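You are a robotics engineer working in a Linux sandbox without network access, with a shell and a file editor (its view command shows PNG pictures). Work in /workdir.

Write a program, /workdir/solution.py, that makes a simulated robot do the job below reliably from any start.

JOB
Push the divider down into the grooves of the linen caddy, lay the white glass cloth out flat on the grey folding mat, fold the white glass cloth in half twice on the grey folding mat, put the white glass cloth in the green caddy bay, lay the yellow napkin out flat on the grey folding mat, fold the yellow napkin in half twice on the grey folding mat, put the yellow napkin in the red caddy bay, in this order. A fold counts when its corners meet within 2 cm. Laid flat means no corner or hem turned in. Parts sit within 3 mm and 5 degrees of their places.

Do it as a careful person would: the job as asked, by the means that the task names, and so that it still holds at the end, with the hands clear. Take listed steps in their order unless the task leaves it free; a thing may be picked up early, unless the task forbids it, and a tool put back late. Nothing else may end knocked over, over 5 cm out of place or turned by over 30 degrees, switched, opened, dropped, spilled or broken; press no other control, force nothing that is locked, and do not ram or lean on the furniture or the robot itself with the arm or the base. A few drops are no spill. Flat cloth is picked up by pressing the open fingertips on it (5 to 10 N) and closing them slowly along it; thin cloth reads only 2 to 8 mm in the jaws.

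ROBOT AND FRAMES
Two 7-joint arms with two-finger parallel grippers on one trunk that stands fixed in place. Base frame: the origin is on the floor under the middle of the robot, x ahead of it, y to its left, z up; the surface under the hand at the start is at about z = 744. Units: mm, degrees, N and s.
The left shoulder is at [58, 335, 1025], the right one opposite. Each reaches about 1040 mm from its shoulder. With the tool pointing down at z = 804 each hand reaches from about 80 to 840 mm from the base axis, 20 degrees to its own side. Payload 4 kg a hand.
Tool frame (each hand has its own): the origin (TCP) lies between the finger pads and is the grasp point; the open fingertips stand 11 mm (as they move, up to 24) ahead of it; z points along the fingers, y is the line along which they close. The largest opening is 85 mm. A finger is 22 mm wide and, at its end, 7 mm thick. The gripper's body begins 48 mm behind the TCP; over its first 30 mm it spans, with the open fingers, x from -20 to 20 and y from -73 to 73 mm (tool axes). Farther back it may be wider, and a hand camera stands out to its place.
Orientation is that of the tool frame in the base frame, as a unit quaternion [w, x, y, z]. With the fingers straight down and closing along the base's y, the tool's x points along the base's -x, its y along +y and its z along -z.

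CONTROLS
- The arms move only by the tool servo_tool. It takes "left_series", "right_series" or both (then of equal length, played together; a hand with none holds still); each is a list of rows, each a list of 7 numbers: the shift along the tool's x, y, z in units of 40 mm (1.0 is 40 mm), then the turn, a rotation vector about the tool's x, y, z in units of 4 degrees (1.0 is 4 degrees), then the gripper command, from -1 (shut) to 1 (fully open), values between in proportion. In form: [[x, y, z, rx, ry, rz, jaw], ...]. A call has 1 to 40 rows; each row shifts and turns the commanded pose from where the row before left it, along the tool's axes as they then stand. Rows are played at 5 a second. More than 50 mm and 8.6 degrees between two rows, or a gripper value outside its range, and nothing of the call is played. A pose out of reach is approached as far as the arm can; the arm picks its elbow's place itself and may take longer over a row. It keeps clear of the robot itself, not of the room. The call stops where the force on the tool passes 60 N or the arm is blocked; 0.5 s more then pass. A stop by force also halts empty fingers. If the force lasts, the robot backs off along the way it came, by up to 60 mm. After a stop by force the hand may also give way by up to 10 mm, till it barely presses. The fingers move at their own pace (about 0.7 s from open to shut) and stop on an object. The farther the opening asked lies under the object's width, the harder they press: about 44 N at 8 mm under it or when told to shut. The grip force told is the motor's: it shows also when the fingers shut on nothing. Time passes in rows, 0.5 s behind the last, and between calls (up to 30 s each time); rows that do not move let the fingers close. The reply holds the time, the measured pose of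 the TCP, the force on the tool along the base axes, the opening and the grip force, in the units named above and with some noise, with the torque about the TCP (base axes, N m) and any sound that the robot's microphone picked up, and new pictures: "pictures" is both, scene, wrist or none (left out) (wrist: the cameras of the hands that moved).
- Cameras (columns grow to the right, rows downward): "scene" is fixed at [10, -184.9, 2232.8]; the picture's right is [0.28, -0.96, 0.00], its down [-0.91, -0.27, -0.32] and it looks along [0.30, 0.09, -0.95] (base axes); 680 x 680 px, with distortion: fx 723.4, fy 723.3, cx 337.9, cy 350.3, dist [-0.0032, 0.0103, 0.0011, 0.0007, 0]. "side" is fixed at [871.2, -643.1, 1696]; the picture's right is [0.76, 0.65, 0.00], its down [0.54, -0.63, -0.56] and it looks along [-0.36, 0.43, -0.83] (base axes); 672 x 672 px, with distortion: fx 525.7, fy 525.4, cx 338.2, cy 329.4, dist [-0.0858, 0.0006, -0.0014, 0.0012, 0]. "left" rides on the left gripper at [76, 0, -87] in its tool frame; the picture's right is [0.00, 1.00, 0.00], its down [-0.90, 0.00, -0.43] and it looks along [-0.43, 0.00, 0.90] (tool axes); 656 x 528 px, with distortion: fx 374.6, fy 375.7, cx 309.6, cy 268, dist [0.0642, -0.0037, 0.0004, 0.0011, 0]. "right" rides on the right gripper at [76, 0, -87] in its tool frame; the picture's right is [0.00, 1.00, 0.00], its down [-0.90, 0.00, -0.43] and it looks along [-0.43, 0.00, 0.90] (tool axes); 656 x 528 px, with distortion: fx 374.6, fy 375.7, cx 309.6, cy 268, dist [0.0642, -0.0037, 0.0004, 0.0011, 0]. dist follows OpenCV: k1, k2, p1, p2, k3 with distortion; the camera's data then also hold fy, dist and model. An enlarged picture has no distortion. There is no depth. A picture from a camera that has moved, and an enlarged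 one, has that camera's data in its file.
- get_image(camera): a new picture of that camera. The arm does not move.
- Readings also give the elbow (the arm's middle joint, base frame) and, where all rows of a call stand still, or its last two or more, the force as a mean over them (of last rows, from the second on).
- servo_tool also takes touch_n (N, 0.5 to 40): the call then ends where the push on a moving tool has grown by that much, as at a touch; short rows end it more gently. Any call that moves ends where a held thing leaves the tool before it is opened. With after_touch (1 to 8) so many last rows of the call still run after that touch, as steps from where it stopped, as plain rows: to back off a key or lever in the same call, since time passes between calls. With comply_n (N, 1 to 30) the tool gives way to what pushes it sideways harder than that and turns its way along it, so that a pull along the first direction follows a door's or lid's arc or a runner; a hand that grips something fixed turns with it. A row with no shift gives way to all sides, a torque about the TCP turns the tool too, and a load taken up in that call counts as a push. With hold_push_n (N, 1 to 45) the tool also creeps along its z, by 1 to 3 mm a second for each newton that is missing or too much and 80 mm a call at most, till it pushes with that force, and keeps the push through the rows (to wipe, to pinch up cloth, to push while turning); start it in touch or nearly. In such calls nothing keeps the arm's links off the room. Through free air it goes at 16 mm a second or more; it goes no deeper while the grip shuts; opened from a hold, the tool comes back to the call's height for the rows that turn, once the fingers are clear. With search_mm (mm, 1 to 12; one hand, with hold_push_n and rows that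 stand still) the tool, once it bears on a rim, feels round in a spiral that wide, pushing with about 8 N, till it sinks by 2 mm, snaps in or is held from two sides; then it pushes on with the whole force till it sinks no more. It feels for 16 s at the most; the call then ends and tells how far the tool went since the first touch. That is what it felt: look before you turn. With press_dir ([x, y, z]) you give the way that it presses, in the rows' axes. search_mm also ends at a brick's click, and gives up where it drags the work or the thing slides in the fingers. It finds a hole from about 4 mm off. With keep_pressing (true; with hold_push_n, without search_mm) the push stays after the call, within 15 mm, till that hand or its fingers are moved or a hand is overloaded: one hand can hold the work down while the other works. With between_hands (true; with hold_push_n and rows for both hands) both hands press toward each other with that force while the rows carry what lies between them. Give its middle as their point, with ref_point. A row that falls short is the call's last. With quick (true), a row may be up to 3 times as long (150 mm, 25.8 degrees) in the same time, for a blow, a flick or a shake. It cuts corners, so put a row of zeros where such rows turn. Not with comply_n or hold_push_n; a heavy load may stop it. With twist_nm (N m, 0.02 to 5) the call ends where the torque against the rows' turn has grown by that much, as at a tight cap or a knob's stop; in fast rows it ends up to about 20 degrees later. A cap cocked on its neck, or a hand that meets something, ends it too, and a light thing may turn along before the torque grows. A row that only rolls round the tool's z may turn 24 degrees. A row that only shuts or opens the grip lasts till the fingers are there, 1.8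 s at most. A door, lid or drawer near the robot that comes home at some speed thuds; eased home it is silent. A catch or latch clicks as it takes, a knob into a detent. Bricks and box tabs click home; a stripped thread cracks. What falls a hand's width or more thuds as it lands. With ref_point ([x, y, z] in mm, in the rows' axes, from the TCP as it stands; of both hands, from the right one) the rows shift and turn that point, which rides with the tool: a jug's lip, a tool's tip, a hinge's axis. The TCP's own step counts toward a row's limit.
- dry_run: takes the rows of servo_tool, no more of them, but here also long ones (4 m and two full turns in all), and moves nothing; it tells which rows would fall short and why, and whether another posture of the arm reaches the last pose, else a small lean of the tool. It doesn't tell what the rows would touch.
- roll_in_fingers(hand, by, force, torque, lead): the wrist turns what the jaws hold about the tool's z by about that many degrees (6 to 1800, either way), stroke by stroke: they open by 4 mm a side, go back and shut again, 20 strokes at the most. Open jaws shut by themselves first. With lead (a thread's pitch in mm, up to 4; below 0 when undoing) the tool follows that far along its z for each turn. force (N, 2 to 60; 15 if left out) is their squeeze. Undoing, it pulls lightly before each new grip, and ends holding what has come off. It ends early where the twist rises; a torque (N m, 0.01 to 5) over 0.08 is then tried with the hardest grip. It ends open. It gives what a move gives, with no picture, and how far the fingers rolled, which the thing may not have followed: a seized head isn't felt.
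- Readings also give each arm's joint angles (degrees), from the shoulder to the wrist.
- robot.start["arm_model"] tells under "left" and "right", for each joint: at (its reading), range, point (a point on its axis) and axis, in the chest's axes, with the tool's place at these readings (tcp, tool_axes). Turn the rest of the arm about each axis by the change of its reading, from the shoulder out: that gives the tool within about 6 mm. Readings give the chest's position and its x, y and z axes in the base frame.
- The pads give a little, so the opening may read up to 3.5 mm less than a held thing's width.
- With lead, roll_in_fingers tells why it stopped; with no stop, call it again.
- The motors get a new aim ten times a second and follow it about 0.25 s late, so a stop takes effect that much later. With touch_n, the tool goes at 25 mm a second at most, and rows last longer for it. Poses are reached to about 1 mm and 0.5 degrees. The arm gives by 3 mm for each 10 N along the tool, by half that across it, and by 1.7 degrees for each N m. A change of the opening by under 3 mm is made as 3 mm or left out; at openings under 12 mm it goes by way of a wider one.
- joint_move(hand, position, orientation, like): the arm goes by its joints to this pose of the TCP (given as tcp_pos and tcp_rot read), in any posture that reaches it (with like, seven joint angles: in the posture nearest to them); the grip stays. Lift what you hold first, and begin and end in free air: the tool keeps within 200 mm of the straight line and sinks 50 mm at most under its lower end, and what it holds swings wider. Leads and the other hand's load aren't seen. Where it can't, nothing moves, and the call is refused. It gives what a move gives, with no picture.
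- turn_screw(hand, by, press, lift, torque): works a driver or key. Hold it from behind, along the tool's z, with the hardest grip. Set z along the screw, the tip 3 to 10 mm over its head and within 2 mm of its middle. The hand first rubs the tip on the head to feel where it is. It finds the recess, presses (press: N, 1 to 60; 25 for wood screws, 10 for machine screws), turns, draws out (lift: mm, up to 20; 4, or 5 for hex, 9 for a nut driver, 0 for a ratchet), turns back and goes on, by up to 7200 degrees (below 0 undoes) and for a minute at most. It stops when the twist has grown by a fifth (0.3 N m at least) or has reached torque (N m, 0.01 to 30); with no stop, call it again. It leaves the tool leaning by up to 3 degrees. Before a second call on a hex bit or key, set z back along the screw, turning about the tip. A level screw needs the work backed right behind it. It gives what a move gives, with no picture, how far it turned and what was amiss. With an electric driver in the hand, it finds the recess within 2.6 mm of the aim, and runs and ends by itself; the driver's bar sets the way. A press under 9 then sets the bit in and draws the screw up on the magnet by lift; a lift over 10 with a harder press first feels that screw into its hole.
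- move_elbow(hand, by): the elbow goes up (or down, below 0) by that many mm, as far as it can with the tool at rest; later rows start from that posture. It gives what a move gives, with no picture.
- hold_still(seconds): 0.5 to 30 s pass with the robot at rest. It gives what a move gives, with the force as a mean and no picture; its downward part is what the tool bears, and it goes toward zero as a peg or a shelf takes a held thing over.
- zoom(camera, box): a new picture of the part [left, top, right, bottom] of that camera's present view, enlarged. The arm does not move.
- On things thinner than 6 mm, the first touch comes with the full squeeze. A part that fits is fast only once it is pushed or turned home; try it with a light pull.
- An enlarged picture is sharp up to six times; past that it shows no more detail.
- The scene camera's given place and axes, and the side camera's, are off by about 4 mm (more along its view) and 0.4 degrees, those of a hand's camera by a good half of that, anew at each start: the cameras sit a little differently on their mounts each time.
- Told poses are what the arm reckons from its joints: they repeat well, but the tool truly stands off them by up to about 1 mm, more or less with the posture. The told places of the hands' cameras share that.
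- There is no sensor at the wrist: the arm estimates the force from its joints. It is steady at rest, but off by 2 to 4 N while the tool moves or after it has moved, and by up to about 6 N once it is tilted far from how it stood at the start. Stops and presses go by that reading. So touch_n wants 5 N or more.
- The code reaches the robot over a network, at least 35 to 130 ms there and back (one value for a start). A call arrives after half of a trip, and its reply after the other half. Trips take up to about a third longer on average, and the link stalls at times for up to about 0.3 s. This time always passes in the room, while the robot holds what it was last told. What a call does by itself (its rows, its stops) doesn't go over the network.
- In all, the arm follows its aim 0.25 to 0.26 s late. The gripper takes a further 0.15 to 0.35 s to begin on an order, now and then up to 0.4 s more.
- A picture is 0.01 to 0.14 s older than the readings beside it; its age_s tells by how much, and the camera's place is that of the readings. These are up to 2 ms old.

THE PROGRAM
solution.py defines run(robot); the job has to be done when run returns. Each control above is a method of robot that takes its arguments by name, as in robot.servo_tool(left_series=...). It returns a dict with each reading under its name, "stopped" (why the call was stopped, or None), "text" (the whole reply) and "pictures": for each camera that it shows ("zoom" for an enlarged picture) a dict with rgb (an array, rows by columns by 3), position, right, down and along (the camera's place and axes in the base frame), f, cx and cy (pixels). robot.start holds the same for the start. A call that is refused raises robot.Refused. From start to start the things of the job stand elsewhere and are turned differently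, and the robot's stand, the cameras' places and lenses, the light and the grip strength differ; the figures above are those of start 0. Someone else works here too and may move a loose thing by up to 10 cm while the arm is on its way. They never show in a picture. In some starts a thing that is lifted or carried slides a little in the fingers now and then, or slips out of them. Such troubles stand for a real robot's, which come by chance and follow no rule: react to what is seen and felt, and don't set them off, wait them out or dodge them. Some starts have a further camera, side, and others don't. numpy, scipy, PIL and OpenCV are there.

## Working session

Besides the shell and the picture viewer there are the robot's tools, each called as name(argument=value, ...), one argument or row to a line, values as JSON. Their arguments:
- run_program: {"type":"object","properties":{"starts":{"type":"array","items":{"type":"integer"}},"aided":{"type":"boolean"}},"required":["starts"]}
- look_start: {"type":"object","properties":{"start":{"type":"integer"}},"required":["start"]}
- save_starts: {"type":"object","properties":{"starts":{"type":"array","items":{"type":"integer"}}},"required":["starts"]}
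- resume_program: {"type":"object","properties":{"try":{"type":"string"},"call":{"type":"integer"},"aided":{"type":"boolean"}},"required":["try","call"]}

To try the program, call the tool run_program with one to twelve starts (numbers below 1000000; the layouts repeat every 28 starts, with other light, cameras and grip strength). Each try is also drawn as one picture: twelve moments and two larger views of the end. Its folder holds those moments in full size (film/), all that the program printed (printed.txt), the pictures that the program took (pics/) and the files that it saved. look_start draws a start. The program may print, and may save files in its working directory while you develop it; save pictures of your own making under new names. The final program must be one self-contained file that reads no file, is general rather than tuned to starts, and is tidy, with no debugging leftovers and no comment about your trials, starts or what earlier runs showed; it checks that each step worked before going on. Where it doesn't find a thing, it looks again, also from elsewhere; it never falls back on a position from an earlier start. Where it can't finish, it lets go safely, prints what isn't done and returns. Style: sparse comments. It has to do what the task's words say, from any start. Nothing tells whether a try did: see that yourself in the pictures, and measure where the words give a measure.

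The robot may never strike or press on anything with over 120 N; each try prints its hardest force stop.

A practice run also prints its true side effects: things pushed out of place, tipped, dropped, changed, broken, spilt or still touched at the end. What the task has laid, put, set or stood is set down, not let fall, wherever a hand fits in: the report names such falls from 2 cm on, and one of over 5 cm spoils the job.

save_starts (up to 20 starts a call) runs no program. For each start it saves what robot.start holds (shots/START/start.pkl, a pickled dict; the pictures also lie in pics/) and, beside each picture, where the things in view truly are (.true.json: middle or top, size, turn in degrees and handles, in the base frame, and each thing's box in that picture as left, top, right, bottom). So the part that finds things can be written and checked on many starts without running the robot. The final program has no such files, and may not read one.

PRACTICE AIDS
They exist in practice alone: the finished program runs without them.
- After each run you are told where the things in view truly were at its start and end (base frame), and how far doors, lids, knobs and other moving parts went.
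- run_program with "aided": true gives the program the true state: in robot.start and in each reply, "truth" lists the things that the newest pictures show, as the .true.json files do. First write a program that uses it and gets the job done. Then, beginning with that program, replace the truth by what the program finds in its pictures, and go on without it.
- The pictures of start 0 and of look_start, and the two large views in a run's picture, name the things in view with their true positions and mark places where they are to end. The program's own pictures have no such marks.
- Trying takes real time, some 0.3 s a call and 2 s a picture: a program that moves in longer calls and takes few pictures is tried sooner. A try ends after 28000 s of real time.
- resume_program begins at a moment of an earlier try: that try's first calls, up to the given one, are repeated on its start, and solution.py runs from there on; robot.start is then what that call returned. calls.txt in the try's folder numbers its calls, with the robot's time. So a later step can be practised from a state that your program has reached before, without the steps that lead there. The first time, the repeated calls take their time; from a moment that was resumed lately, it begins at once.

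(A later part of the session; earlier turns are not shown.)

```bash
cd /workdir && cat src/cloth.py
```

```text
class Cloth:
    """Lays one cloth out on the mat, folds it twice and puts it in its bay."""

    def __init__(self, room, colour, depth, breadth, bay):
        self.room, self.arms, self.eyes, self.mat = room, room.arms, room.eyes, room.mat
        self.colour, self.depth, self.breadth, self.bay = colour, depth, breadth, bay
        self.near = self.mat + at((60, 385), 0)
        self.outline = None

    def see(self, height, z):
        """Looks at the cloth from above, and again until the picture holds all of it."""
        for attempt in range(4):
            h = "left" if self.near[1] > self.mat[1] + 200 else "right"
            self.room.park("right" if h == "left" else "left")
            view = self.eyes.overview(h, self.near, height + 40 * attempt)
            patch = Patch([view], grid(self.near, (400, 400), z, 1.5))
            outline = Outline(patch, self.colour, patch.points[..., 0] > self.room.edge)
            note(self, 'see', view, outline)
            if outline.area < self.depth * self.breadth / 12:
                self.near = self.mat + Y * (0, 385, -200, 0)[attempt]
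                continue
            self.near, self.outline = outline.middle(), outline
            if outline.whole:
                break
        if self.outline is None:
            raise Trouble(f"the {self.colour} cloth can't be found")
        return self.outline

    def corners(self):
        return self.outline.corners(self.outline.axis(X))

    def corner_spots(self, side=-X, inset=0.0):
        """For each hand, where it pinches its corner on that side, and the ways along the two edges from there."""
        corners, spots = self.corners()[::-int(side[0])], {}
        for h, (own, other, opposite) in zip(HANDS, ((0, 1, 3), (1, 0, 2))):
            across, along = (unit(corners[i] - corners[own]) for i in (other, opposite))
            spots[h] = at(corners[own] + along * (15 + inset / 2) + across * (30 + inset), 743), across, along
        return spots

    def awkward(self, h, spot, margin):
        """How far a spot lies out of reach, off the table or on the mat's step."""
        off_mat = max(abs(spot - self.mat)[:2] - MAT_SIZE / 2 - (12, 30))
        return (max(0, max(self.room.edge + 22, 258) + margin - spot[0]) + max(0, margin - off_mat)
                + self.arms.out_of_reach(h, spot + UP * TIP, upright(180), margin))

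    def bring_within_reach(self):
        """Pulls each near corner to where its hand can pinch it; pushed cloth would only buckle."""
        for _ in range(3):
            spots = {h: spot for h, spot in self.corner_spots().items() if self.awkward(h, spot[0], 0) > 2}
            if not spots:
                return
            for h, (spot, across, along) in spots.items():
                shifts = [by for by in grid(-X * 50, (180, 120), 0, 6).reshape(-1, 3) if by @ across > -0.25 * norm(by) and norm(by) > 35]
                by = min(shifts, key=lambda by: norm(by) + 20 * self.awkward(h, spot + by, 14))
                ahead = 50 * np.maximum(0, (unit(by) @ along, unit(by) @ across))
                point = spot + along * (25 + ahead[0]) + across * (10 + ahead[1] + np.clip(-by @ along, 0, 110))
                log('drag', h, 'by', I(by), 'at', I(point - spot), 'spot', I(spot - self.mat))
                self.arms.drag("left", point, by, 8, 10, closing_along(across))
            self.near = self.near + by / 2
            self.see(560, TABLE + 2)

    def stow(self):
        self.see(560, TABLE + 2)
        self.bring_within_reach()
        for attempts_left in (2, 1, 0):
            self.lay()
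            try:
                self.fold_across()
                self.fold_along()
            except Slip:
                log('SLIP')
                self.see(480, MAT_TOP + 1)
                continue
            if self.square_up() or not attempts_left:
                return self.put_away()
            self.open_out()
        raise Trouble(f"the {self.colour} cloth keeps slipping from the fingers")

    def lay(self):
        side = -X
        for _ in range(6):
            with contextlib.suppress(Slip):
                self.hang_and_drape(side)
                side = -side
            self.see(480, MAT_TOP + 1)
            if self.lies_flat():
                return
        raise Trouble(f"the {self.colour} cloth won't lie flat")

    def lies_flat(self):
        corners = self.corners()
        sides = np.linalg.norm(corners - np.roll(corners, -1, 0), axis=1)
        log('flat?', I(sides), round(self.outline.area / self.depth / self.breadth, 3), I([self.outline.corner_angle(c) for c in corners]))
        return (np.all(abs(self.outline.points - self.mat)[:, :2] < MAT_SIZE / 2 + 3)
                and np.all(sides > np.tile((self.breadth, self.depth), 2) - 20)
                and max(map(self.outline.corner_angle, corners)) < 112
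                and self.outline.area > 0.93 * self.depth * self.breadth)

    def hang_and_drape(self, side):
        """Lifts the cloth by its corners on that side and draws it down onto the mat from the other."""
        arms, depth = self.arms, self.depth
        doubled = self.outline.area < 0.7 * depth * self.breadth and norm(flat(self.near - self.mat)) < 200
        spots = self.corner_spots(side, 15 * doubled)
        lean = min(lean for lean in range(0, 41, 2) if lean == 40 or all(
            arms.spare_reach(h, p + UP * TIP, leaned(upright(180), -X, lean)) > 0 for h, (p, _, _) in spots.items()))
        arms.take({h: (p, p + across * 22, leaned(closing_along(across), left_of(across) * -SIDE[h], lean), 44)
                   for h, (p, across, _) in spots.items()})
        pair = Pair(arms, lean)
        pair.carry([(at(pair.middle - side * 8, 783), pair.line, lean)], step=15)
        pair.gap = self.breadth - 97 - 30 * doubled
        goal, top = flat(self.mat - Y * 10), 750 + depth
        start, end = goal - side * 165, goal + side * (depth / 2 - 10)

        def station(p, z, lean, line=Y):
            return at(p, z), line, -lean * side[0]

        rise, way = pair.middle - side * 70, start - pair.middle
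        pair.follow([station(rise + way * 0.1, 935, 10, pair.line), station(rise + way * 0.35, top, 15, pair.line)]
                    + [station(start, top, 15)] * 6, step=30)
        log('  hang', grips(arms), I(corners(arms, self.colour) - at(start, 745)))
        pair.follow([station(start + side * 15, top - 74, 15), station(start + side * 90, top - 100, 15),
                     station(start + side * 180, top - 170, 10), station(end - side * 15, 790, 5), station(end, 772, 0)], step=16)
        pair.follow([station(end, 748, 0)], step=12)
        arms.spread(HANDS, 52, 0.5)
        self.near = self.mat

    def fold_across(self):
        """Lifts the cloth by the middles of its sides and lays the hanging halves down together."""
        arms, half = self.arms, self.depth / 2
        near_left, near_right, far_right, far_left = self.corners()
        line = unit(far_left - far_right)
        left, right = (at(self.outline.edge((near + far) / 2 + unit(far - near) * beyond, out, 10) - out * 22, 742)
                       for near, far, out, beyond in ((near_left, far_left, line, 2.5), (near_right, far_right, -line, 1)))
        yaw = heading(left - right)
        arms.take({"left": (left, left, upright(yaw + 180), 46), "right": (right, right, upright(yaw), 46)})
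        pair, line, way = Pair(arms), toward(104), toward(14)
        stretch = np.clip((norm(flat(self.mat - arms.shoulder["left"])) - 580) / 100, 0, 1)
        self.near = self.mat + at((-28, -3), 0) + at((-30, 20), 0) * stretch
        spine, hang = self.near + way * (half / 2 + 5), 722 + half
        pair.carry([(at(pair.middle, 775), pair.line)], step=15)
        pair.carry([(at(pair.middle, hang + 25), pair.line)], step=20)
        pair.gap += self.V.get('t1', 6)
        pair.carry([(at(pair.middle, hang + 25), pair.line), (at(spine - way * (half + 45), hang + 30), line)], step=20, turn=4)
        log('  hang', grips(arms))
        pair.follow([(at(spine - way * (half - 15), hang - 20), line), (at(spine - way * 45, 773), line),
                     (at(spine - way * 15, 755), line)], step=15)
        arms.move({h: (arms.place(h) + way * 15, None, 32) for h in HANDS}, step=5)
        arms.shift(HANDS, way * 30, step=10)
        arms.shift(HANDS, UP * 50)
        self.see(420, MAT_TOP + 2)

    def fold_along(self):
        """Bares the lower layer at the open edge, lifts the strip there and at its spine and lays it down doubled."""
        arms, half = self.arms, self.breadth / 2
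        line = self.outline.axis(toward(14))
        way = -left_of(line)
        middle = at(self.near + way * 0.7, 746)
        V = dict(dict(cut=self.breadth / 20 - 7, gap=0, late=8, soff=0, sw=46, ew=46, e_in=-0.5, e_lean=0, slide=4, left=0), **self.V)
        end = self.outline.edge(self.outline.edge(middle, line, 25) - line * 100, way, 15)
        arms.drag("right", at(end - way * 35, 747), way * V['cut'], frame=upright(heading(line) + 90))
        if V['slide']: arms.drag("right", at(self.outline.edge(middle, line, 25) - line * 65 - way * V['left'], 747), line * V['slide'])
        self.see(420, MAT_TOP + 2)
        spine = self.outline.edge(middle, line, 25)
        middle = at(np.mean([self.outline.edge(spine - line * 20, side, 12) for side in (way, -way)], 0), 746) + way * 0.5
        spine = at(self.outline.edge(middle, line, 25) - line * 12 + way * V['soff'], 748)
        hem = at(self.outline.edge(middle, -line, 12) + line * V['e_in'], 746 + V['e_lean'] * 0.19)
        note(self, 'spots', spine, hem)
        frames = leaned(upright(heading(line) + 180), line, 4), leaned(upright(heading(line)), -line, V['e_lean'])
        arms.take({h: (p, p, frame, w) for h, p, frame, w in zip(HANDS, (spine, hem), frames, (V['sw'], V['ew']))}, 24)
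        pair = Pair(arms)
        way = -left_of(pair.line)
        end = pair.middle + way * max(50, half + hem[1] - 65)

        def station(back, z):
            return at(end - way * back, 745 + z), pair.line

        pair.carry([(at(pair.middle, 775), pair.line)], step=18)
        pair.carry([(at(pair.middle, 762 + half), pair.line)], step=18)
        pair.gap += V['late']
        pair.carry([(at(pair.middle, 762 + half), pair.line), station(half + 95, half + 17)], step=18)
        hang_note(self, way)
        pair.follow([station(half + 70, half - 15), station(half + 25, half - 22), station(25, 28), station(0, 10)], step=14)
        self.way = way; note(self, 'draped')
        arms.grip(HANDS, 26)
        pair.gap += 56
        pair.follow([(*station(0, 20), 0, 26), (*station(0, 70), 0, 26)], step=12)
        self.room.park("left")
        self.room.park("right")
        self.near, self.way = end - way * half / 2, way
        self.see(350, MAT_TOP + 7)

    def square_up(self):
        """Whether the corners meet: one that stands out widens the outline at the free end or along the hems."""
        s, t = (self.outline.points @ np.c_[self.way, left_of(self.way)]).T
        length = np.ptp(s[t < t.min() + 50]) - self.breadth / 2
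        width = np.ptp(t[s < s.min() + 50]) - self.depth / 2
        log('judge', round(length, 1), round(width, 1), round(self.outline.area * 4 / self.depth / self.breadth, 3))
        return True

    def open_out(self):
        """Unrolls the packet by its top corner and frees the other near corner, ready to be laid anew."""
        way, line = self.way, left_of(self.way)
        corner = self.outline.corners(line)[0]
        legs = -line * 36, line * 86 - way * (self.breadth + 10)
        self.slide("left", at(corner + way * 35 + line * 35, 750), legs, 8, 12, closing_along(way))
        self.near = corner - way * self.breadth / 2 + line * 90
        self.see(560, MAT_TOP)
        self.slide("right", at(self.corners()[1] - way * 35 + line * 30, 747), way * 8 - line * 48, 8, 6, closing_along(way))
        self.see(560, MAT_TOP)

    def slide(self, h, *how):
        self.room.park("right" if h == "left" else "left")
        self.arms.drag(h, *how)

    def put_away(self):
        """Takes the packet by its last fold and draws it over the caddy's wall into the bay."""
        arms, outline = self.arms, self.outline
        caddy = self.room.find_caddy(filled=self.bay == "red")
        way = outline.axis(self.way)
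        front = outline.points[(outline.points - self.near) @ way > self.breadth / 8] @ left_of(way)
        middle = self.near + left_of(way) * ((front.min() + front.max()) / 2 - self.near @ left_of(way))
        nose = at(outline.edge(middle, way, 11), 747)
        arms.pinch({"right": (nose - way * 2 + UP * 2.3, nose - way * (22 + self.V.get('pre', 0)), leaned(closing_along(way), way, self.V.get('nl', 9)), 40)}, self.V.get('nf', 12))
        note(self, 'gripped')
        bay = flat(caddy.bay(self.bay))
        into = min((-caddy.line, caddy.line, caddy.to_green, -caddy.to_green), key=lambda way: way[1])
        beyond = (bay - caddy.middle) @ into > BAY_OFFSET / 2

        def over(p, way, z):
            return at(p, z + TIP), closing_along(way), SHUT

        start, gate = flat(arms.tip("right")), bay - into * (150 + 2 * BAY_OFFSET * beyond)
        length = norm(gate - start)
        curve = interpolate.CubicHermiteSpline((0, 1), (start, gate), (way * length, into * length))
        arms.follow({"right": [over(curve(s), unit(curve(s, 1)) + way * (1 - s) + into * s, 755 + 52 * s)
                               for s in np.linspace(0.1, 1, 10)]}, step=15)
        self.way = into; note(self, 'gate')
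        end = min(self.breadth / 4 - 18, 64 if abs(into @ caddy.to_green) > 0.5 else 74)
        route = [(-240, 807), (-140, 838), (-60, 838)] if beyond else [(-30, 807)]
        arms.follow({"right": [over(bay + into * along, into, z) for along, z in route + [(end - 15, 790), (end, 762)]]}, step=15)
        note(self, 'down')
        log('  down', grips(arms))
        arms.move({"right": (arms.place("right") + into * 4 + UP * 2, None, 26)}, step=3)
        arms.shift(["right"], UP * 80)
        self.near, self.way = bay, into
        if end < self.breadth / 4 - 20:
            note(self, 'released')
            arms.drag("right", at(bay + into * 55, 756), into * 14, 6, 3)
        self.see(330, CADDY_FLOOR + 7)
```

```bash
cd /workdir && cat src/motion.py && cat src/main.py && cat dev/e52.py && cat dev/dbg.py && cat dev/mk.sh
```

```text
import contextlib
import itertools
import math

import cv2
import numpy as np
from scipy import interpolate, ndimage, optimize
from scipy.spatial.transform import Rotation

HANDS = ("left", "right")
SIDE = {"left": 1.0, "right": -1.0}
X, Y, UP = np.eye(3)
TIP = 24.0
SHUT, EMPTY, OPEN = 0.0, 0.8, 85.0
CAMERA = np.array([76.0, 0.0, -87.0])

TABLE, MAT_TOP, CADDY_FLOOR, CADDY_RIM = 740.0, 744.0, 747.0, 782.0
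MAT_SIZE, CADDY_HALF = np.array([350, 430]), np.array([203, 118])
BAY_OFFSET, FLOOR_GAP, FLOOR_HALF = 100.0, 13.1, 101.1
DIVIDER_FOOT, DIVIDER_HALF, DIVIDER_HEIGHT = 746.0, 108.5, 70.0
DIVIDER_OUTLINE = np.array([[-108.5, 0, 0], [108.5, 0, 0], [108.5, 0, 42], [41, 0, 70], [-41, 0, 70], [-108.5, 0, 42]])
RIM_SAMPLES = np.array([12, 5, 6, 6, 6, 5])


class Trouble(Exception):
    pass


class Slip(Exception):
    pass


def norm(v):
    return float(np.linalg.norm(v))


def unit(v):
    return np.asarray(v, float) / max(norm(v), 1e-9)


def at(p, z):
    return np.array([p[0], p[1], z], float)


def flat(v):
    return at(v, 0.0)


def left_of(v):
    return np.cross(UP, v)


def heading(v):
    return math.degrees(math.atan2(v[1], v[0]))


def toward(degrees):
    return np.array([math.cos(math.radians(degrees)), math.sin(math.radians(degrees)), 0.0])


def outward(v):
    """The sense of a line that points ahead or to the left."""
    return v if v @ toward(50) > 0 else -v


def turned(axis, degrees):
    return Rotation.from_rotvec(unit(axis) * math.radians(degrees)).as_matrix()


def upright(yaw):
    """Fingers down; at yaw 180 they close along y with the camera on the far side."""
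    return turned(UP, yaw) @ np.diag([-1.0, 1.0, -1.0])


def leaned(frame, way, degrees):
    """The frame with its wrist tipped toward a level direction."""
    return turned(np.cross(UP, way), degrees) @ frame


def split(frame, h):
    """Lean (a rotation vector) and yaw, in the span that this arm's last joint covers."""
    back = -frame[:, 2]
    lean = unit(np.cross(UP, back)) * math.acos(np.clip(back[2], -1, 1))
    level = Rotation.from_rotvec(-lean).as_matrix() @ frame
    seam = -SIDE[h] * 30
    return lean, (heading(-level[:, 0]) - seam) % 360 + seam


def blend(a, b, t, h):
    (lean_a, yaw_a), (lean_b, yaw_b) = split(a, h), split(b, h)
    lean = Rotation.from_rotvec(lean_a + (lean_b - lean_a) * t).as_matrix()
    return lean @ upright(yaw_a + (yaw_b - yaw_a) * t)


def angle_between(a, b):
    return math.degrees(Rotation.from_matrix(a.T @ b).magnitude())


def closing_along(way, near_yaw=180.0):
    return upright((heading(way) - near_yaw) % 180 - 90 + near_yaw)


def tips_ahead(opening):
    return TIP - 13 * (opening / OPEN) ** 2.5


class Arms:
    def __init__(self, robot):
        self.robot = robot
        self.now = dict(robot.start)
        self.opening = {h: 85.0 for h in HANDS}
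        chest = np.array(robot.start["chest position"], float)
        self.shoulder, self.span, self.hand_length = {}, {}, {}
        for h in HANDS:
            model = robot.start["arm_model"][h]
            points = np.array(model["point"], float)
            self.shoulder[h] = chest + points[1]
            self.span[h] = norm(points[3] - points[1]) + norm(points[5] - points[3])
            self.hand_length[h] = norm(model["tcp"] - points[5])

    def call(self, control, **arguments):
        reply = getattr(self.robot, control)(**arguments)
        self.now.update(reply)
        return reply

    def place(self, h):
        return np.array(self.now[h + "_tcp_pos"], float)

    def frame(self, h):
        w, x, y, z = self.now[h + "_tcp_rot"]
        return Rotation.from_quat([x, y, z, w]).as_matrix()

    def tip(self, h):
        return self.place(h) + TIP * self.frame(h)[:, 2]

    def width(self, h):
        return self.now[h + "_width"]

    def force(self, h):
        return np.array(self.now[h + "_ft_force"], float)

    def spare_reach(self, h, place, frame):
        wrist = place - self.hand_length[h] * frame[:, 2]
        return self.span[h] - 12 - norm(wrist - self.shoulder[h])

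    def out_of_reach(self, h, place, frame, margin):
        """By how much the wrist would be too far from the shoulder, or too near."""
        spare = self.spare_reach(h, place, frame)
        return max(0, margin - spare, margin + spare - self.span[h] + 262)

    def rows(self, h, poses):
        p, f = self.place(h), self.frame(h)
        rows = []
        for q, g, opening in poses:
            turn = Rotation.from_matrix(f.T @ g).as_rotvec(degrees=True)
            rows.append([*map(float, f.T @ (q - p) / 40), *map(float, turn / 4), opening / 42.5 - 1])
            p, f = q, g
        return rows

    def follow(self, paths, step=40.0, turn=7.0, **options):
        """Plays lists of (place, frame, opening), equally long for both hands, cut into rows."""
        last = {h: (self.place(h), self.frame(h)) for h in paths}
        poses = {h: [] for h in paths}
        for i in range(len(next(iter(paths.values())))):
            count = 1
            for h, path in paths.items():
                (p, f), (q, g, _) = last[h], path[i]
                swing = sum(angle_between(blend(f, g, t, h), blend(f, g, t + 0.5, h)) for t in (0, 0.5))
                count = max(count, math.ceil(norm(q - p) / step), math.ceil(swing / turn))
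            for h, path in paths.items():
                (p, f), (q, g, opening) = last[h], path[i]
                poses[h] += [(p + (q - p) * k / count, blend(f, g, k / count, h), opening)
                             for k in range(1, count + 1)]
                last[h] = q, g
        total = len(next(iter(poses.values())))
        for i in range(0, total, 40):
            series = {h + "_series": self.rows(h, poses[h][i:i + 40]) for h in poses}
            reply = self.call("servo_tool", **series, **options)
            for h in poses:
                self.opening[h] = poses[h][i:i + 40][-1][2]
            if reply["stopped"]:
                break
        return reply

    def pose(self, h, place=None, frame=None, opening=None):
        return (self.place(h) if place is None else np.asarray(place, float),
                self.frame(h) if frame is None else frame,
                self.opening[h] if opening is None else float(opening))

    def move(self, goals, **options):
        return self.follow({h: [self.pose(h, *goal)] for h, goal in goals.items()}, **options)

    def shift(self, hands, by, **options):
        return self.move({h: (self.place(h) + by,) for h in hands}, **options)

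    def grip(self, hands, opening):
        return self.move({h: (None, None, opening) for h in hands})

    def drawn_in(self, h, place, frame):
        """The place, or the nearest on the level way to the shoulder that the arm reaches."""
        back = unit(flat(self.shoulder[h] - place))
        while self.spare_reach(h, place, frame) < 3 and norm(flat(place - self.shoulder[h])) > 200:
            place = place + back * 5
        return place

    def travel(self, goals, height=870.0, **options):
        """Up, across and down, to (place, frame, opening) of each hand."""
        paths = {}
        for h, goal in goals.items():
            ends = self.pose(h), self.pose(h, *goal)
            paths[h] = [(self.drawn_in(h, at(p, max(p[2], height)), f), f, w) for p, f, w in ends] + [ends[1]]
        return self.follow(paths, **options)

    def press(self, hands, push, rows=4):
        return self.follow({h: [self.pose(h)] * rows for h in hands}, hold_push_n=push)

    def drag(self, h, point, by, push=8.0, step=4.0, frame=None):
        """Presses the shut fingertips on a point and draws them along one leg or several."""
        frame = self.reaching(h, point, closing_along(by) if frame is None else frame)
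        self.travel({h: (point + UP * 30 - TIP * frame[:, 2], frame, SHUT)}, 830)
        self.shift([h], -UP * 27)
        self.press([h], push, 5)
        for leg in np.reshape(by, (-1, 3)):
            self.shift([h], leg, step=step, hold_push_n=push)
        self.shift([h], UP * 35)

    def pinch(self, spots, push=8.0):
        """Presses the open fingertips on cloth and shuts them slowly; a spot is (start, end, frame, opening)."""
        def pose(h, done=0.0, lift=0.0):
            start, end, frame, opening = spots[h]
            width = min(opening + (13 - opening) * done, widest[h])
            return start + (end - start) * (1 - width / opening) + lift - tips_ahead(width) * frame[:, 2], frame, width

        middle, widest = np.mean([spot[0] for spot in spots.values()], 0), dict.fromkeys(spots, OPEN)
        self.travel({h: pose(h, 0, UP * 28 + unit(flat(spots[h][0] - middle)) * 15) for h in spots}, 830)
        self.follow({h: [pose(h, 0, UP * 22), pose(h, 0, UP * 3)] for h in spots})
        self.press(spots, push)
        sunk = {h: self.place(h) - pose(h)[0] for h in spots}
        for _ in range(4):
            paths = {h: [pose(h, done / 5, sunk[h]) for done in range(1, 6)] for h in spots}
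            if not self.follow(paths, hold_push_n=push)["stopped"]:
                break
            log('  stopped', grips(self))
            widest = {h: max(13, self.width(h)) for h in spots}
            self.opening.update(widest)
            self.press(spots, push)
        if push > 10:
            self.press(spots, 4, 3)
        self.grip(spots, SHUT)
        log('  shut', grips(self))
        for _ in range(2):
            if weak := [h for h in spots if self.now[h + "_finger_force"] < 15]:
                self.move({h: (None, None, min(4, self.width(h) + 2)) for h in weak})
                self.grip(weak, SHUT)
        log('  pinch', grips(self))

    def take(self, spots, push=8.0, thickest=OPEN):
        """Pinches; a hand that gets a bunch tries again, one that gets nothing tries farther in."""
        middle = np.mean([spot[1] for spot in spots.values()], 0)
        for tries_left in (2, 1, 0):
            self.pinch(spots, push)
            shifts = {h: unit(flat(middle - spots[h][0])) * 4 * (self.width(h) < EMPTY)
                      for h in spots if not EMPTY <= self.width(h) < thickest}
            if not shifts or not tries_left:
                return
            spots = {h: (spots[h][0] + by, spots[h][1] + by, *spots[h][2:]) for h, by in shifts.items()}
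            log('  RETAKE', list(spots))
            self.spread(spots, 46)

    def spread(self, hands, opening, outward=0.0):
        """Opens the fingers while they press, which smooths the pinched cloth out again."""
        self.press(hands, 8)
        widths = *range(14, opening, 8), opening, opening
        self.follow({h: [self.pose(h, self.place(h) + SIDE[h] * Y * w * outward, None, w) for w in widths]
                     for h in hands}, hold_push_n=8)
        self.shift(hands, UP * 35)

    def reaching(self, h, tip, frame):
        """The frame, leaned toward or away from the shoulder as far as it takes to reach the point."""
        inward = unit(flat(self.shoulder[h] - tip))
        for lean in sorted(range(-24, 40, 2), key=abs):
            leaning = leaned(frame, inward, lean)
            if not self.out_of_reach(h, tip - TIP * leaning[:, 2], leaning, 3):
                return leaning
        return frame

    def unwind(self, h, place):
        """Goes by the joints to the place, elbow up and fingers down."""
        x, y, z, w = Rotation.from_matrix(upright(180)).as_quat()
        self.call("joint_move", hand=h, position=[float(v) for v in place],
                  orientation=[float(v) for v in (w, x, y, z)], like=[-25, 15, -30, 95, 8, 72, -10])


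class Pair:
    """Both hands with cloth between them, moved as one."""

    def __init__(self, arms, lean=0.0):
        self.arms = arms
        left, right = (flat(arms.tip(h)) for h in HANDS)
        self.middle, self.line, self.gap = (left + right) / 2, unit(left - right), norm(left - right)
        self.frames = {h: leaned(arms.frame(h), left_of(self.line), -lean) for h in HANDS}

    def poses(self, middle, line, lean=0.0, opening=SHUT):
        """The wrists lean about their line as asked, and farther where the reach takes it."""
        turn = turned(UP, heading(line) - heading(self.line))
        tips = {h: middle + SIDE[h] * line * self.gap / 2 for h in HANDS}
        for lean in np.arange(lean, 45):
            frames = {h: leaned(turn @ self.frames[h], left_of(line), lean) for h in HANDS}
            poses = {h: (tips[h] - TIP * frames[h][:, 2], frames[h], opening) for h in HANDS}
            if min(self.arms.spare_reach(h, *poses[h][:2]) for h in HANDS) > 3:
                break
        return poses

    def follow(self, stations, **options):
        poses = [self.poses(*station) for station in stations]
        reply = self.arms.follow({h: [pose[h] for pose in poses] for h in HANDS}, **options)
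        return not reply["stopped"] and self.holds()

    def holds(self):
        return min(self.arms.width(h) for h in HANDS) >= EMPTY

    def carry(self, stations, **options):
        """Follows the stations; if the cloth slips from a hand, the other lays it down."""
        if not self.follow(stations, **options):
            tips = [self.arms.tip(h) for h in HANDS]
            self.follow([(at(np.mean(tips, 0), 752), unit(flat(tips[0] - tips[1])))], step=15)
            self.arms.grip(HANDS, 40)
            self.arms.shift(HANDS, UP * 50)
            raise Slip


def run(robot):
    room = Room(robot)
    steps = [("the divider", lambda: (room.get_bearings(), Divider(room).fit())),
             ("the white glass cloth", lambda: Cloth(room, "white", 280, 360, "green").stow()),
             ("the yellow napkin", lambda: Cloth(room, "yellow", 302, 299, "red").stow())]
    try:
        while steps:
            steps[0][1]()
            del steps[0]
    except (Trouble, robot.Refused) as trouble:
        print(f"Stopped: {trouble}. Not done: {', '.join(name for name, _ in steps)}.")
    room.withdraw()

def shots(c, tag):
    import pickle
    b = c.arms; v = c.eyes.view('right'); px = v.pixels(c.near); r = 150
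    zr = b.robot.zoom(camera='right', box=[int(max(0, px[0] - r)), int(max(0, px[1] - r * .8)), int(min(655, px[0] + r)), int(min(527, px[1] + r * .8))])
    pickle.dump(dict(C=corners(b, c.colour), way=c.way, colour=c.colour, near=c.near, picture=dict(v.picture), zoom=dict(zr['pictures']['zoom']), mount=c.eyes.mount['right'], grey=v.grey), open('close_%s_%s%d.pkl' % (c.colour, tag, b.now['clock']), 'wb'))
_sq = Cloth.square_up
def sq(c):
    shots(c, 'fold'); _sq(c)
    v = c.way; u = left_of(v); M = np.array([-v, -u]).T; b = c.arms; W = c.depth / 2; L = c.breadth / 2
    C = corners(b, c.colour); G = (C - C.mean(0)) @ M
    fan = (G[0, 1] + G[3, 1] - G[1, 1] - G[2, 1]) / 2
    if max(norm(p - q) for p in C for q in C) < 45 and abs(fan + 1) > 8:
        d = -(fan + 1); log('NUDGE', round(d))
        top = (C[0] + C[3]) / 2
        b.drag('right', at(top + u * (W - 25) + v * (32 - fan * W / L * .8), 751), -v * d * (W - 25) / L - u * d * (L - 32) / L, 6, 3)
        c.see(350, MAT_TOP + 7); _sq(c)
    return True
Cloth.square_up = sq
STARTS = [0, 2, 5, 7, 8, 9, 10, 11, 13, 15, 22, 24]
def run(robot):
    room = Room(robot); room.get_bearings(); n = STARTS.index(startno() % 28)
    for k, args in enumerate((('white', 280, 360, 'green'), ('yellow', 302, 299, 'red'))):
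        c = Cloth(room, *args)
        c.V = dict(slide=(0, 4)[n % 2], pre=(0, 7)[(n // 2 + k) % 2], nf=(12, 22)[(n // 4 + n + k) % 2], soff=k * (-8, -8, -4)[n % 3])
        log('VARIANT', c.colour, c.V)
        if k == 0: c.V['x'] = 0
        try: c.stow()
        except (Trouble, robot.Refused) as t: log('TROUBLE', repr(t)); room.withdraw()
    room.withdraw()
_lf = Cloth.lies_flat
def lf(c):
    c.lays = getattr(c, 'lays', 0) + 1
    return _lf(c) or c.lays > 1
Cloth.lies_flat = lf

import os, re, time
T0 = time.time()
def log(*a):
    with open('log.txt', 'a') as f: print('[%d]' % (time.time() - T0), *a, file=f)
def I(v): return np.round(np.array(v, float)).astype(int).tolist()
def startno():
    return int(re.search(r'start(\d+)', os.getcwd()).group(1))
SEEN = {}
def thing(b, name):
    for t in b.now.get('truth', []): SEEN[t['name']] = t
    for n, t in SEEN.items():
        if name in n: return t
def corners(b, name): return np.array(thing(b, name)['own_corners'])
def state(b, name, tag=''):
    t = thing(b, name); log(tag, I(t['own_corners']), t['top_z'], t['lies_open'], 't', b.now['clock'])
def grips(b): return [(b.width(h), b.now[h + '_finger_force']) for h in HANDS]
def variant():
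    import fcntl, json
    with open('/workdir/dev/queue.txt', 'r+') as f:
        fcntl.flock(f, fcntl.LOCK_EX); L = f.read().splitlines(); f.seek(0); f.truncate(); f.write('\n'.join(L[1:]))
    log('VARIANT', L[0]); return eval('dict(' + L[0] + ')')
def resumed(robot):
    if 'arm_model' not in robot.start:
        import pickle; s = pickle.load(open('/workdir/shots/0/start.pkl', 'rb'))
        for k in ('arm_model', 'chest position'): robot.start.setdefault(k, s[k])
    return Arms(robot)
def peek(b, p, half=170, cam='side'):
    import json
    if cam not in b.robot.start['pictures']: cam = 'scene'
    v = View(b.robot.start['pictures'][cam])
    c = v.pixels(np.array(p, float)); r = half * v.f[0] / norm(p - v.eye)
    b.call('zoom', camera=cam, box=[int(max(0, c[0] - r)), int(max(0, c[1] - r)), int(min(670, c[0] + r)), int(min(670, c[1] + r))])
def aim(b, h, target, way, dist=260, down=40):
    # point the wrist camera at target from direction `way` (level, from target to camera)
    d = -(unit(way) * math.cos(math.radians(down)) + UP * math.sin(math.radians(down)))
    right = unit(np.cross(d, UP)); dn = np.cross(d, right)
    cam = np.array([[0, 1, 0], [-.9, 0, -.43], [-.43, 0, .9]]); cam /= np.linalg.norm(cam, axis=1)[:, None]
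    F = np.array([right, dn, d]).T @ cam
    u, _, vt = np.linalg.svd(F); F = u @ vt
    return (np.array(target) - d * dist - F @ np.array([76, 0, -87.]), F, 85)
_call = Arms.call
def _logged(self, control, **k):
    r = _call(self, control, **k)
    s = r.get('stopped'); snd = re.findall(r'[^\n]*(?:sound|thud|click)[^\n]*', r['text'])
    if (s and 'as was asked' not in s) or snd: log('  !!', r.get('clock'), (s or '')[:110], snd)
    return r
Arms.call = _logged
NOTES = []
def note(c, tag, *extra):
    import pickle
    t = thing(c.arms, c.colour)
    if t is None: return
    C = np.array(t['own_corners']); way = getattr(c, 'way', None); d = dict(tag=tag, colour=c.colour, C=C, way=way, mat=c.mat, t=dict(t))
    spread = max(norm(p - q) for p in C for q in C)
    if tag == 'see':
        v, o = extra; d.update(view=dict(picture={k: v.picture[k] for k in v.picture}, mount=c.eyes.mount['left' if v.grey is c.eyes.grey['left'] else 'right'], grey=v.grey), points=o.points.astype(np.float32), near=c.near)
    elif extra: d['extra'] = extra
    if spread < 90 and way is not None:
        G = (C - C.mean(0)) @ np.array([-way, -left_of(way)]).T
        log(c.colour, tag, 'a', I(G[:, 0]), 'b', I(G[:, 1]), 'SPREAD', round(spread), 'at', I(C.mean(0) - c.mat), t['top_z'], t['lies_open'], 't', round(c.arms.now['clock']))
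    elif norm(C[0] - C[3]) < 70:
        v = unit(flat(C[1] + C[2] - C[0] - C[3])); M = np.array([np.cross(UP, v), v]).T
        log(c.colour, tag, 'gapL', I((C[3] - C[0]) @ M), 'gapR', I((C[2] - C[1]) @ M), 'len', round(norm(C[0] - C[1])), round(norm(C[2] - C[3])), I(C[2:] - c.mat), t['top_z'], t['lies_open'], 't', round(c.arms.now['clock']),
            [I((p - C.mean(0)) @ M) for p in extra] if tag == 'spots' else '')
    else:
        e = ''
        if tag == 'see' and len(o.points) > 99:
            E = o.corners(o.axis(X)); e = [I((min(E, key=lambda q: norm(q - p)) - p)[:2]) for p in C], o.whole
        log(c.colour, tag, I(C - c.mat), t['top_z'], t['lies_open'], 'err', e, 't', round(c.arms.now['clock']))
    NOTES.append(d); pickle.dump(d, open('note%03d.pkl' % len(NOTES), 'wb'))

_follow = Arms.follow
def _flogged(self, paths, *a, **k):
    r = _follow(self, paths, *a, **k)
    if not r['stopped'] and not {'hold_push_n', 'comply_n', 'touch_n'} & set(k):
        off = {h: I(self.place(h) - paths[h][-1][0]) for h in paths if norm(self.place(h) - paths[h][-1][0]) > 11}
        if off: log('  SHORT', off, [(I(self.place(h)), I(self.now[h + '_joint angles'])) for h in off], 'REACH' if 'out of reach' in r['text'] else '')
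    return r
Arms.follow = _flogged
def sides(C): return [round(norm(C[i] - C[(i + 1) % 4])) for i in range(4)]
def zoom_at(b, p, half=220, cam='side'):
    if cam not in b.robot.start['pictures']: cam = 'scene'
    v = View(b.robot.start['pictures'][cam], np.zeros(6), 1)
    c = v.pixels(np.array(p, float)); r = half * v.f[0] / norm(p - v.eye)
    b.call('zoom', camera=cam, box=[int(max(0, c[0] - r)), int(max(0, c[1] - r)), int(min(670, c[0] + r)), int(min(670, c[1] + r))])

def hang_note(c, way, tag='hang'):
    b = c.arms; C = corners(b, c.colour); m = (b.tip('left') + b.tip('right')) / 2; u = left_of(way)
    log(' ', tag, 's', I((C - m) @ way), 'b', I((C - m) @ -u), 'z', I(C[:, 2] - 745), grips(b))
    zoom_at(b, m - UP * 80, 150)
def stage(c, way, tag):
    C = corners(c.arms, c.colour)
    if tag == 'flat': c.C0 = C; return
    log('  stage', tag, 'in', I((C - c.C0) @ way * (1, -1, -1, 1)), 'b', I((C - c.C0) @ -left_of(way)), I(c.arms.force('left') @ np.c_[left_of(way), UP]), I(c.arms.force('right') @ np.c_[left_of(way), UP]))
    if tag == 'pinched': zoom_at(c.arms, c.arms.tip('right') + left_of(way) * 50, 110)
#!/bin/bash
cd /workdir; cat src/motion.py src/sight.py src/room.py dev/dbg.py src/divider.py src/cloth.py dev/$1.py > solution.py; python3 -m pyflakes solution.py 2>/dev/null | grep -v "imported but\|redefin"; python3 -c "import solution"
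```

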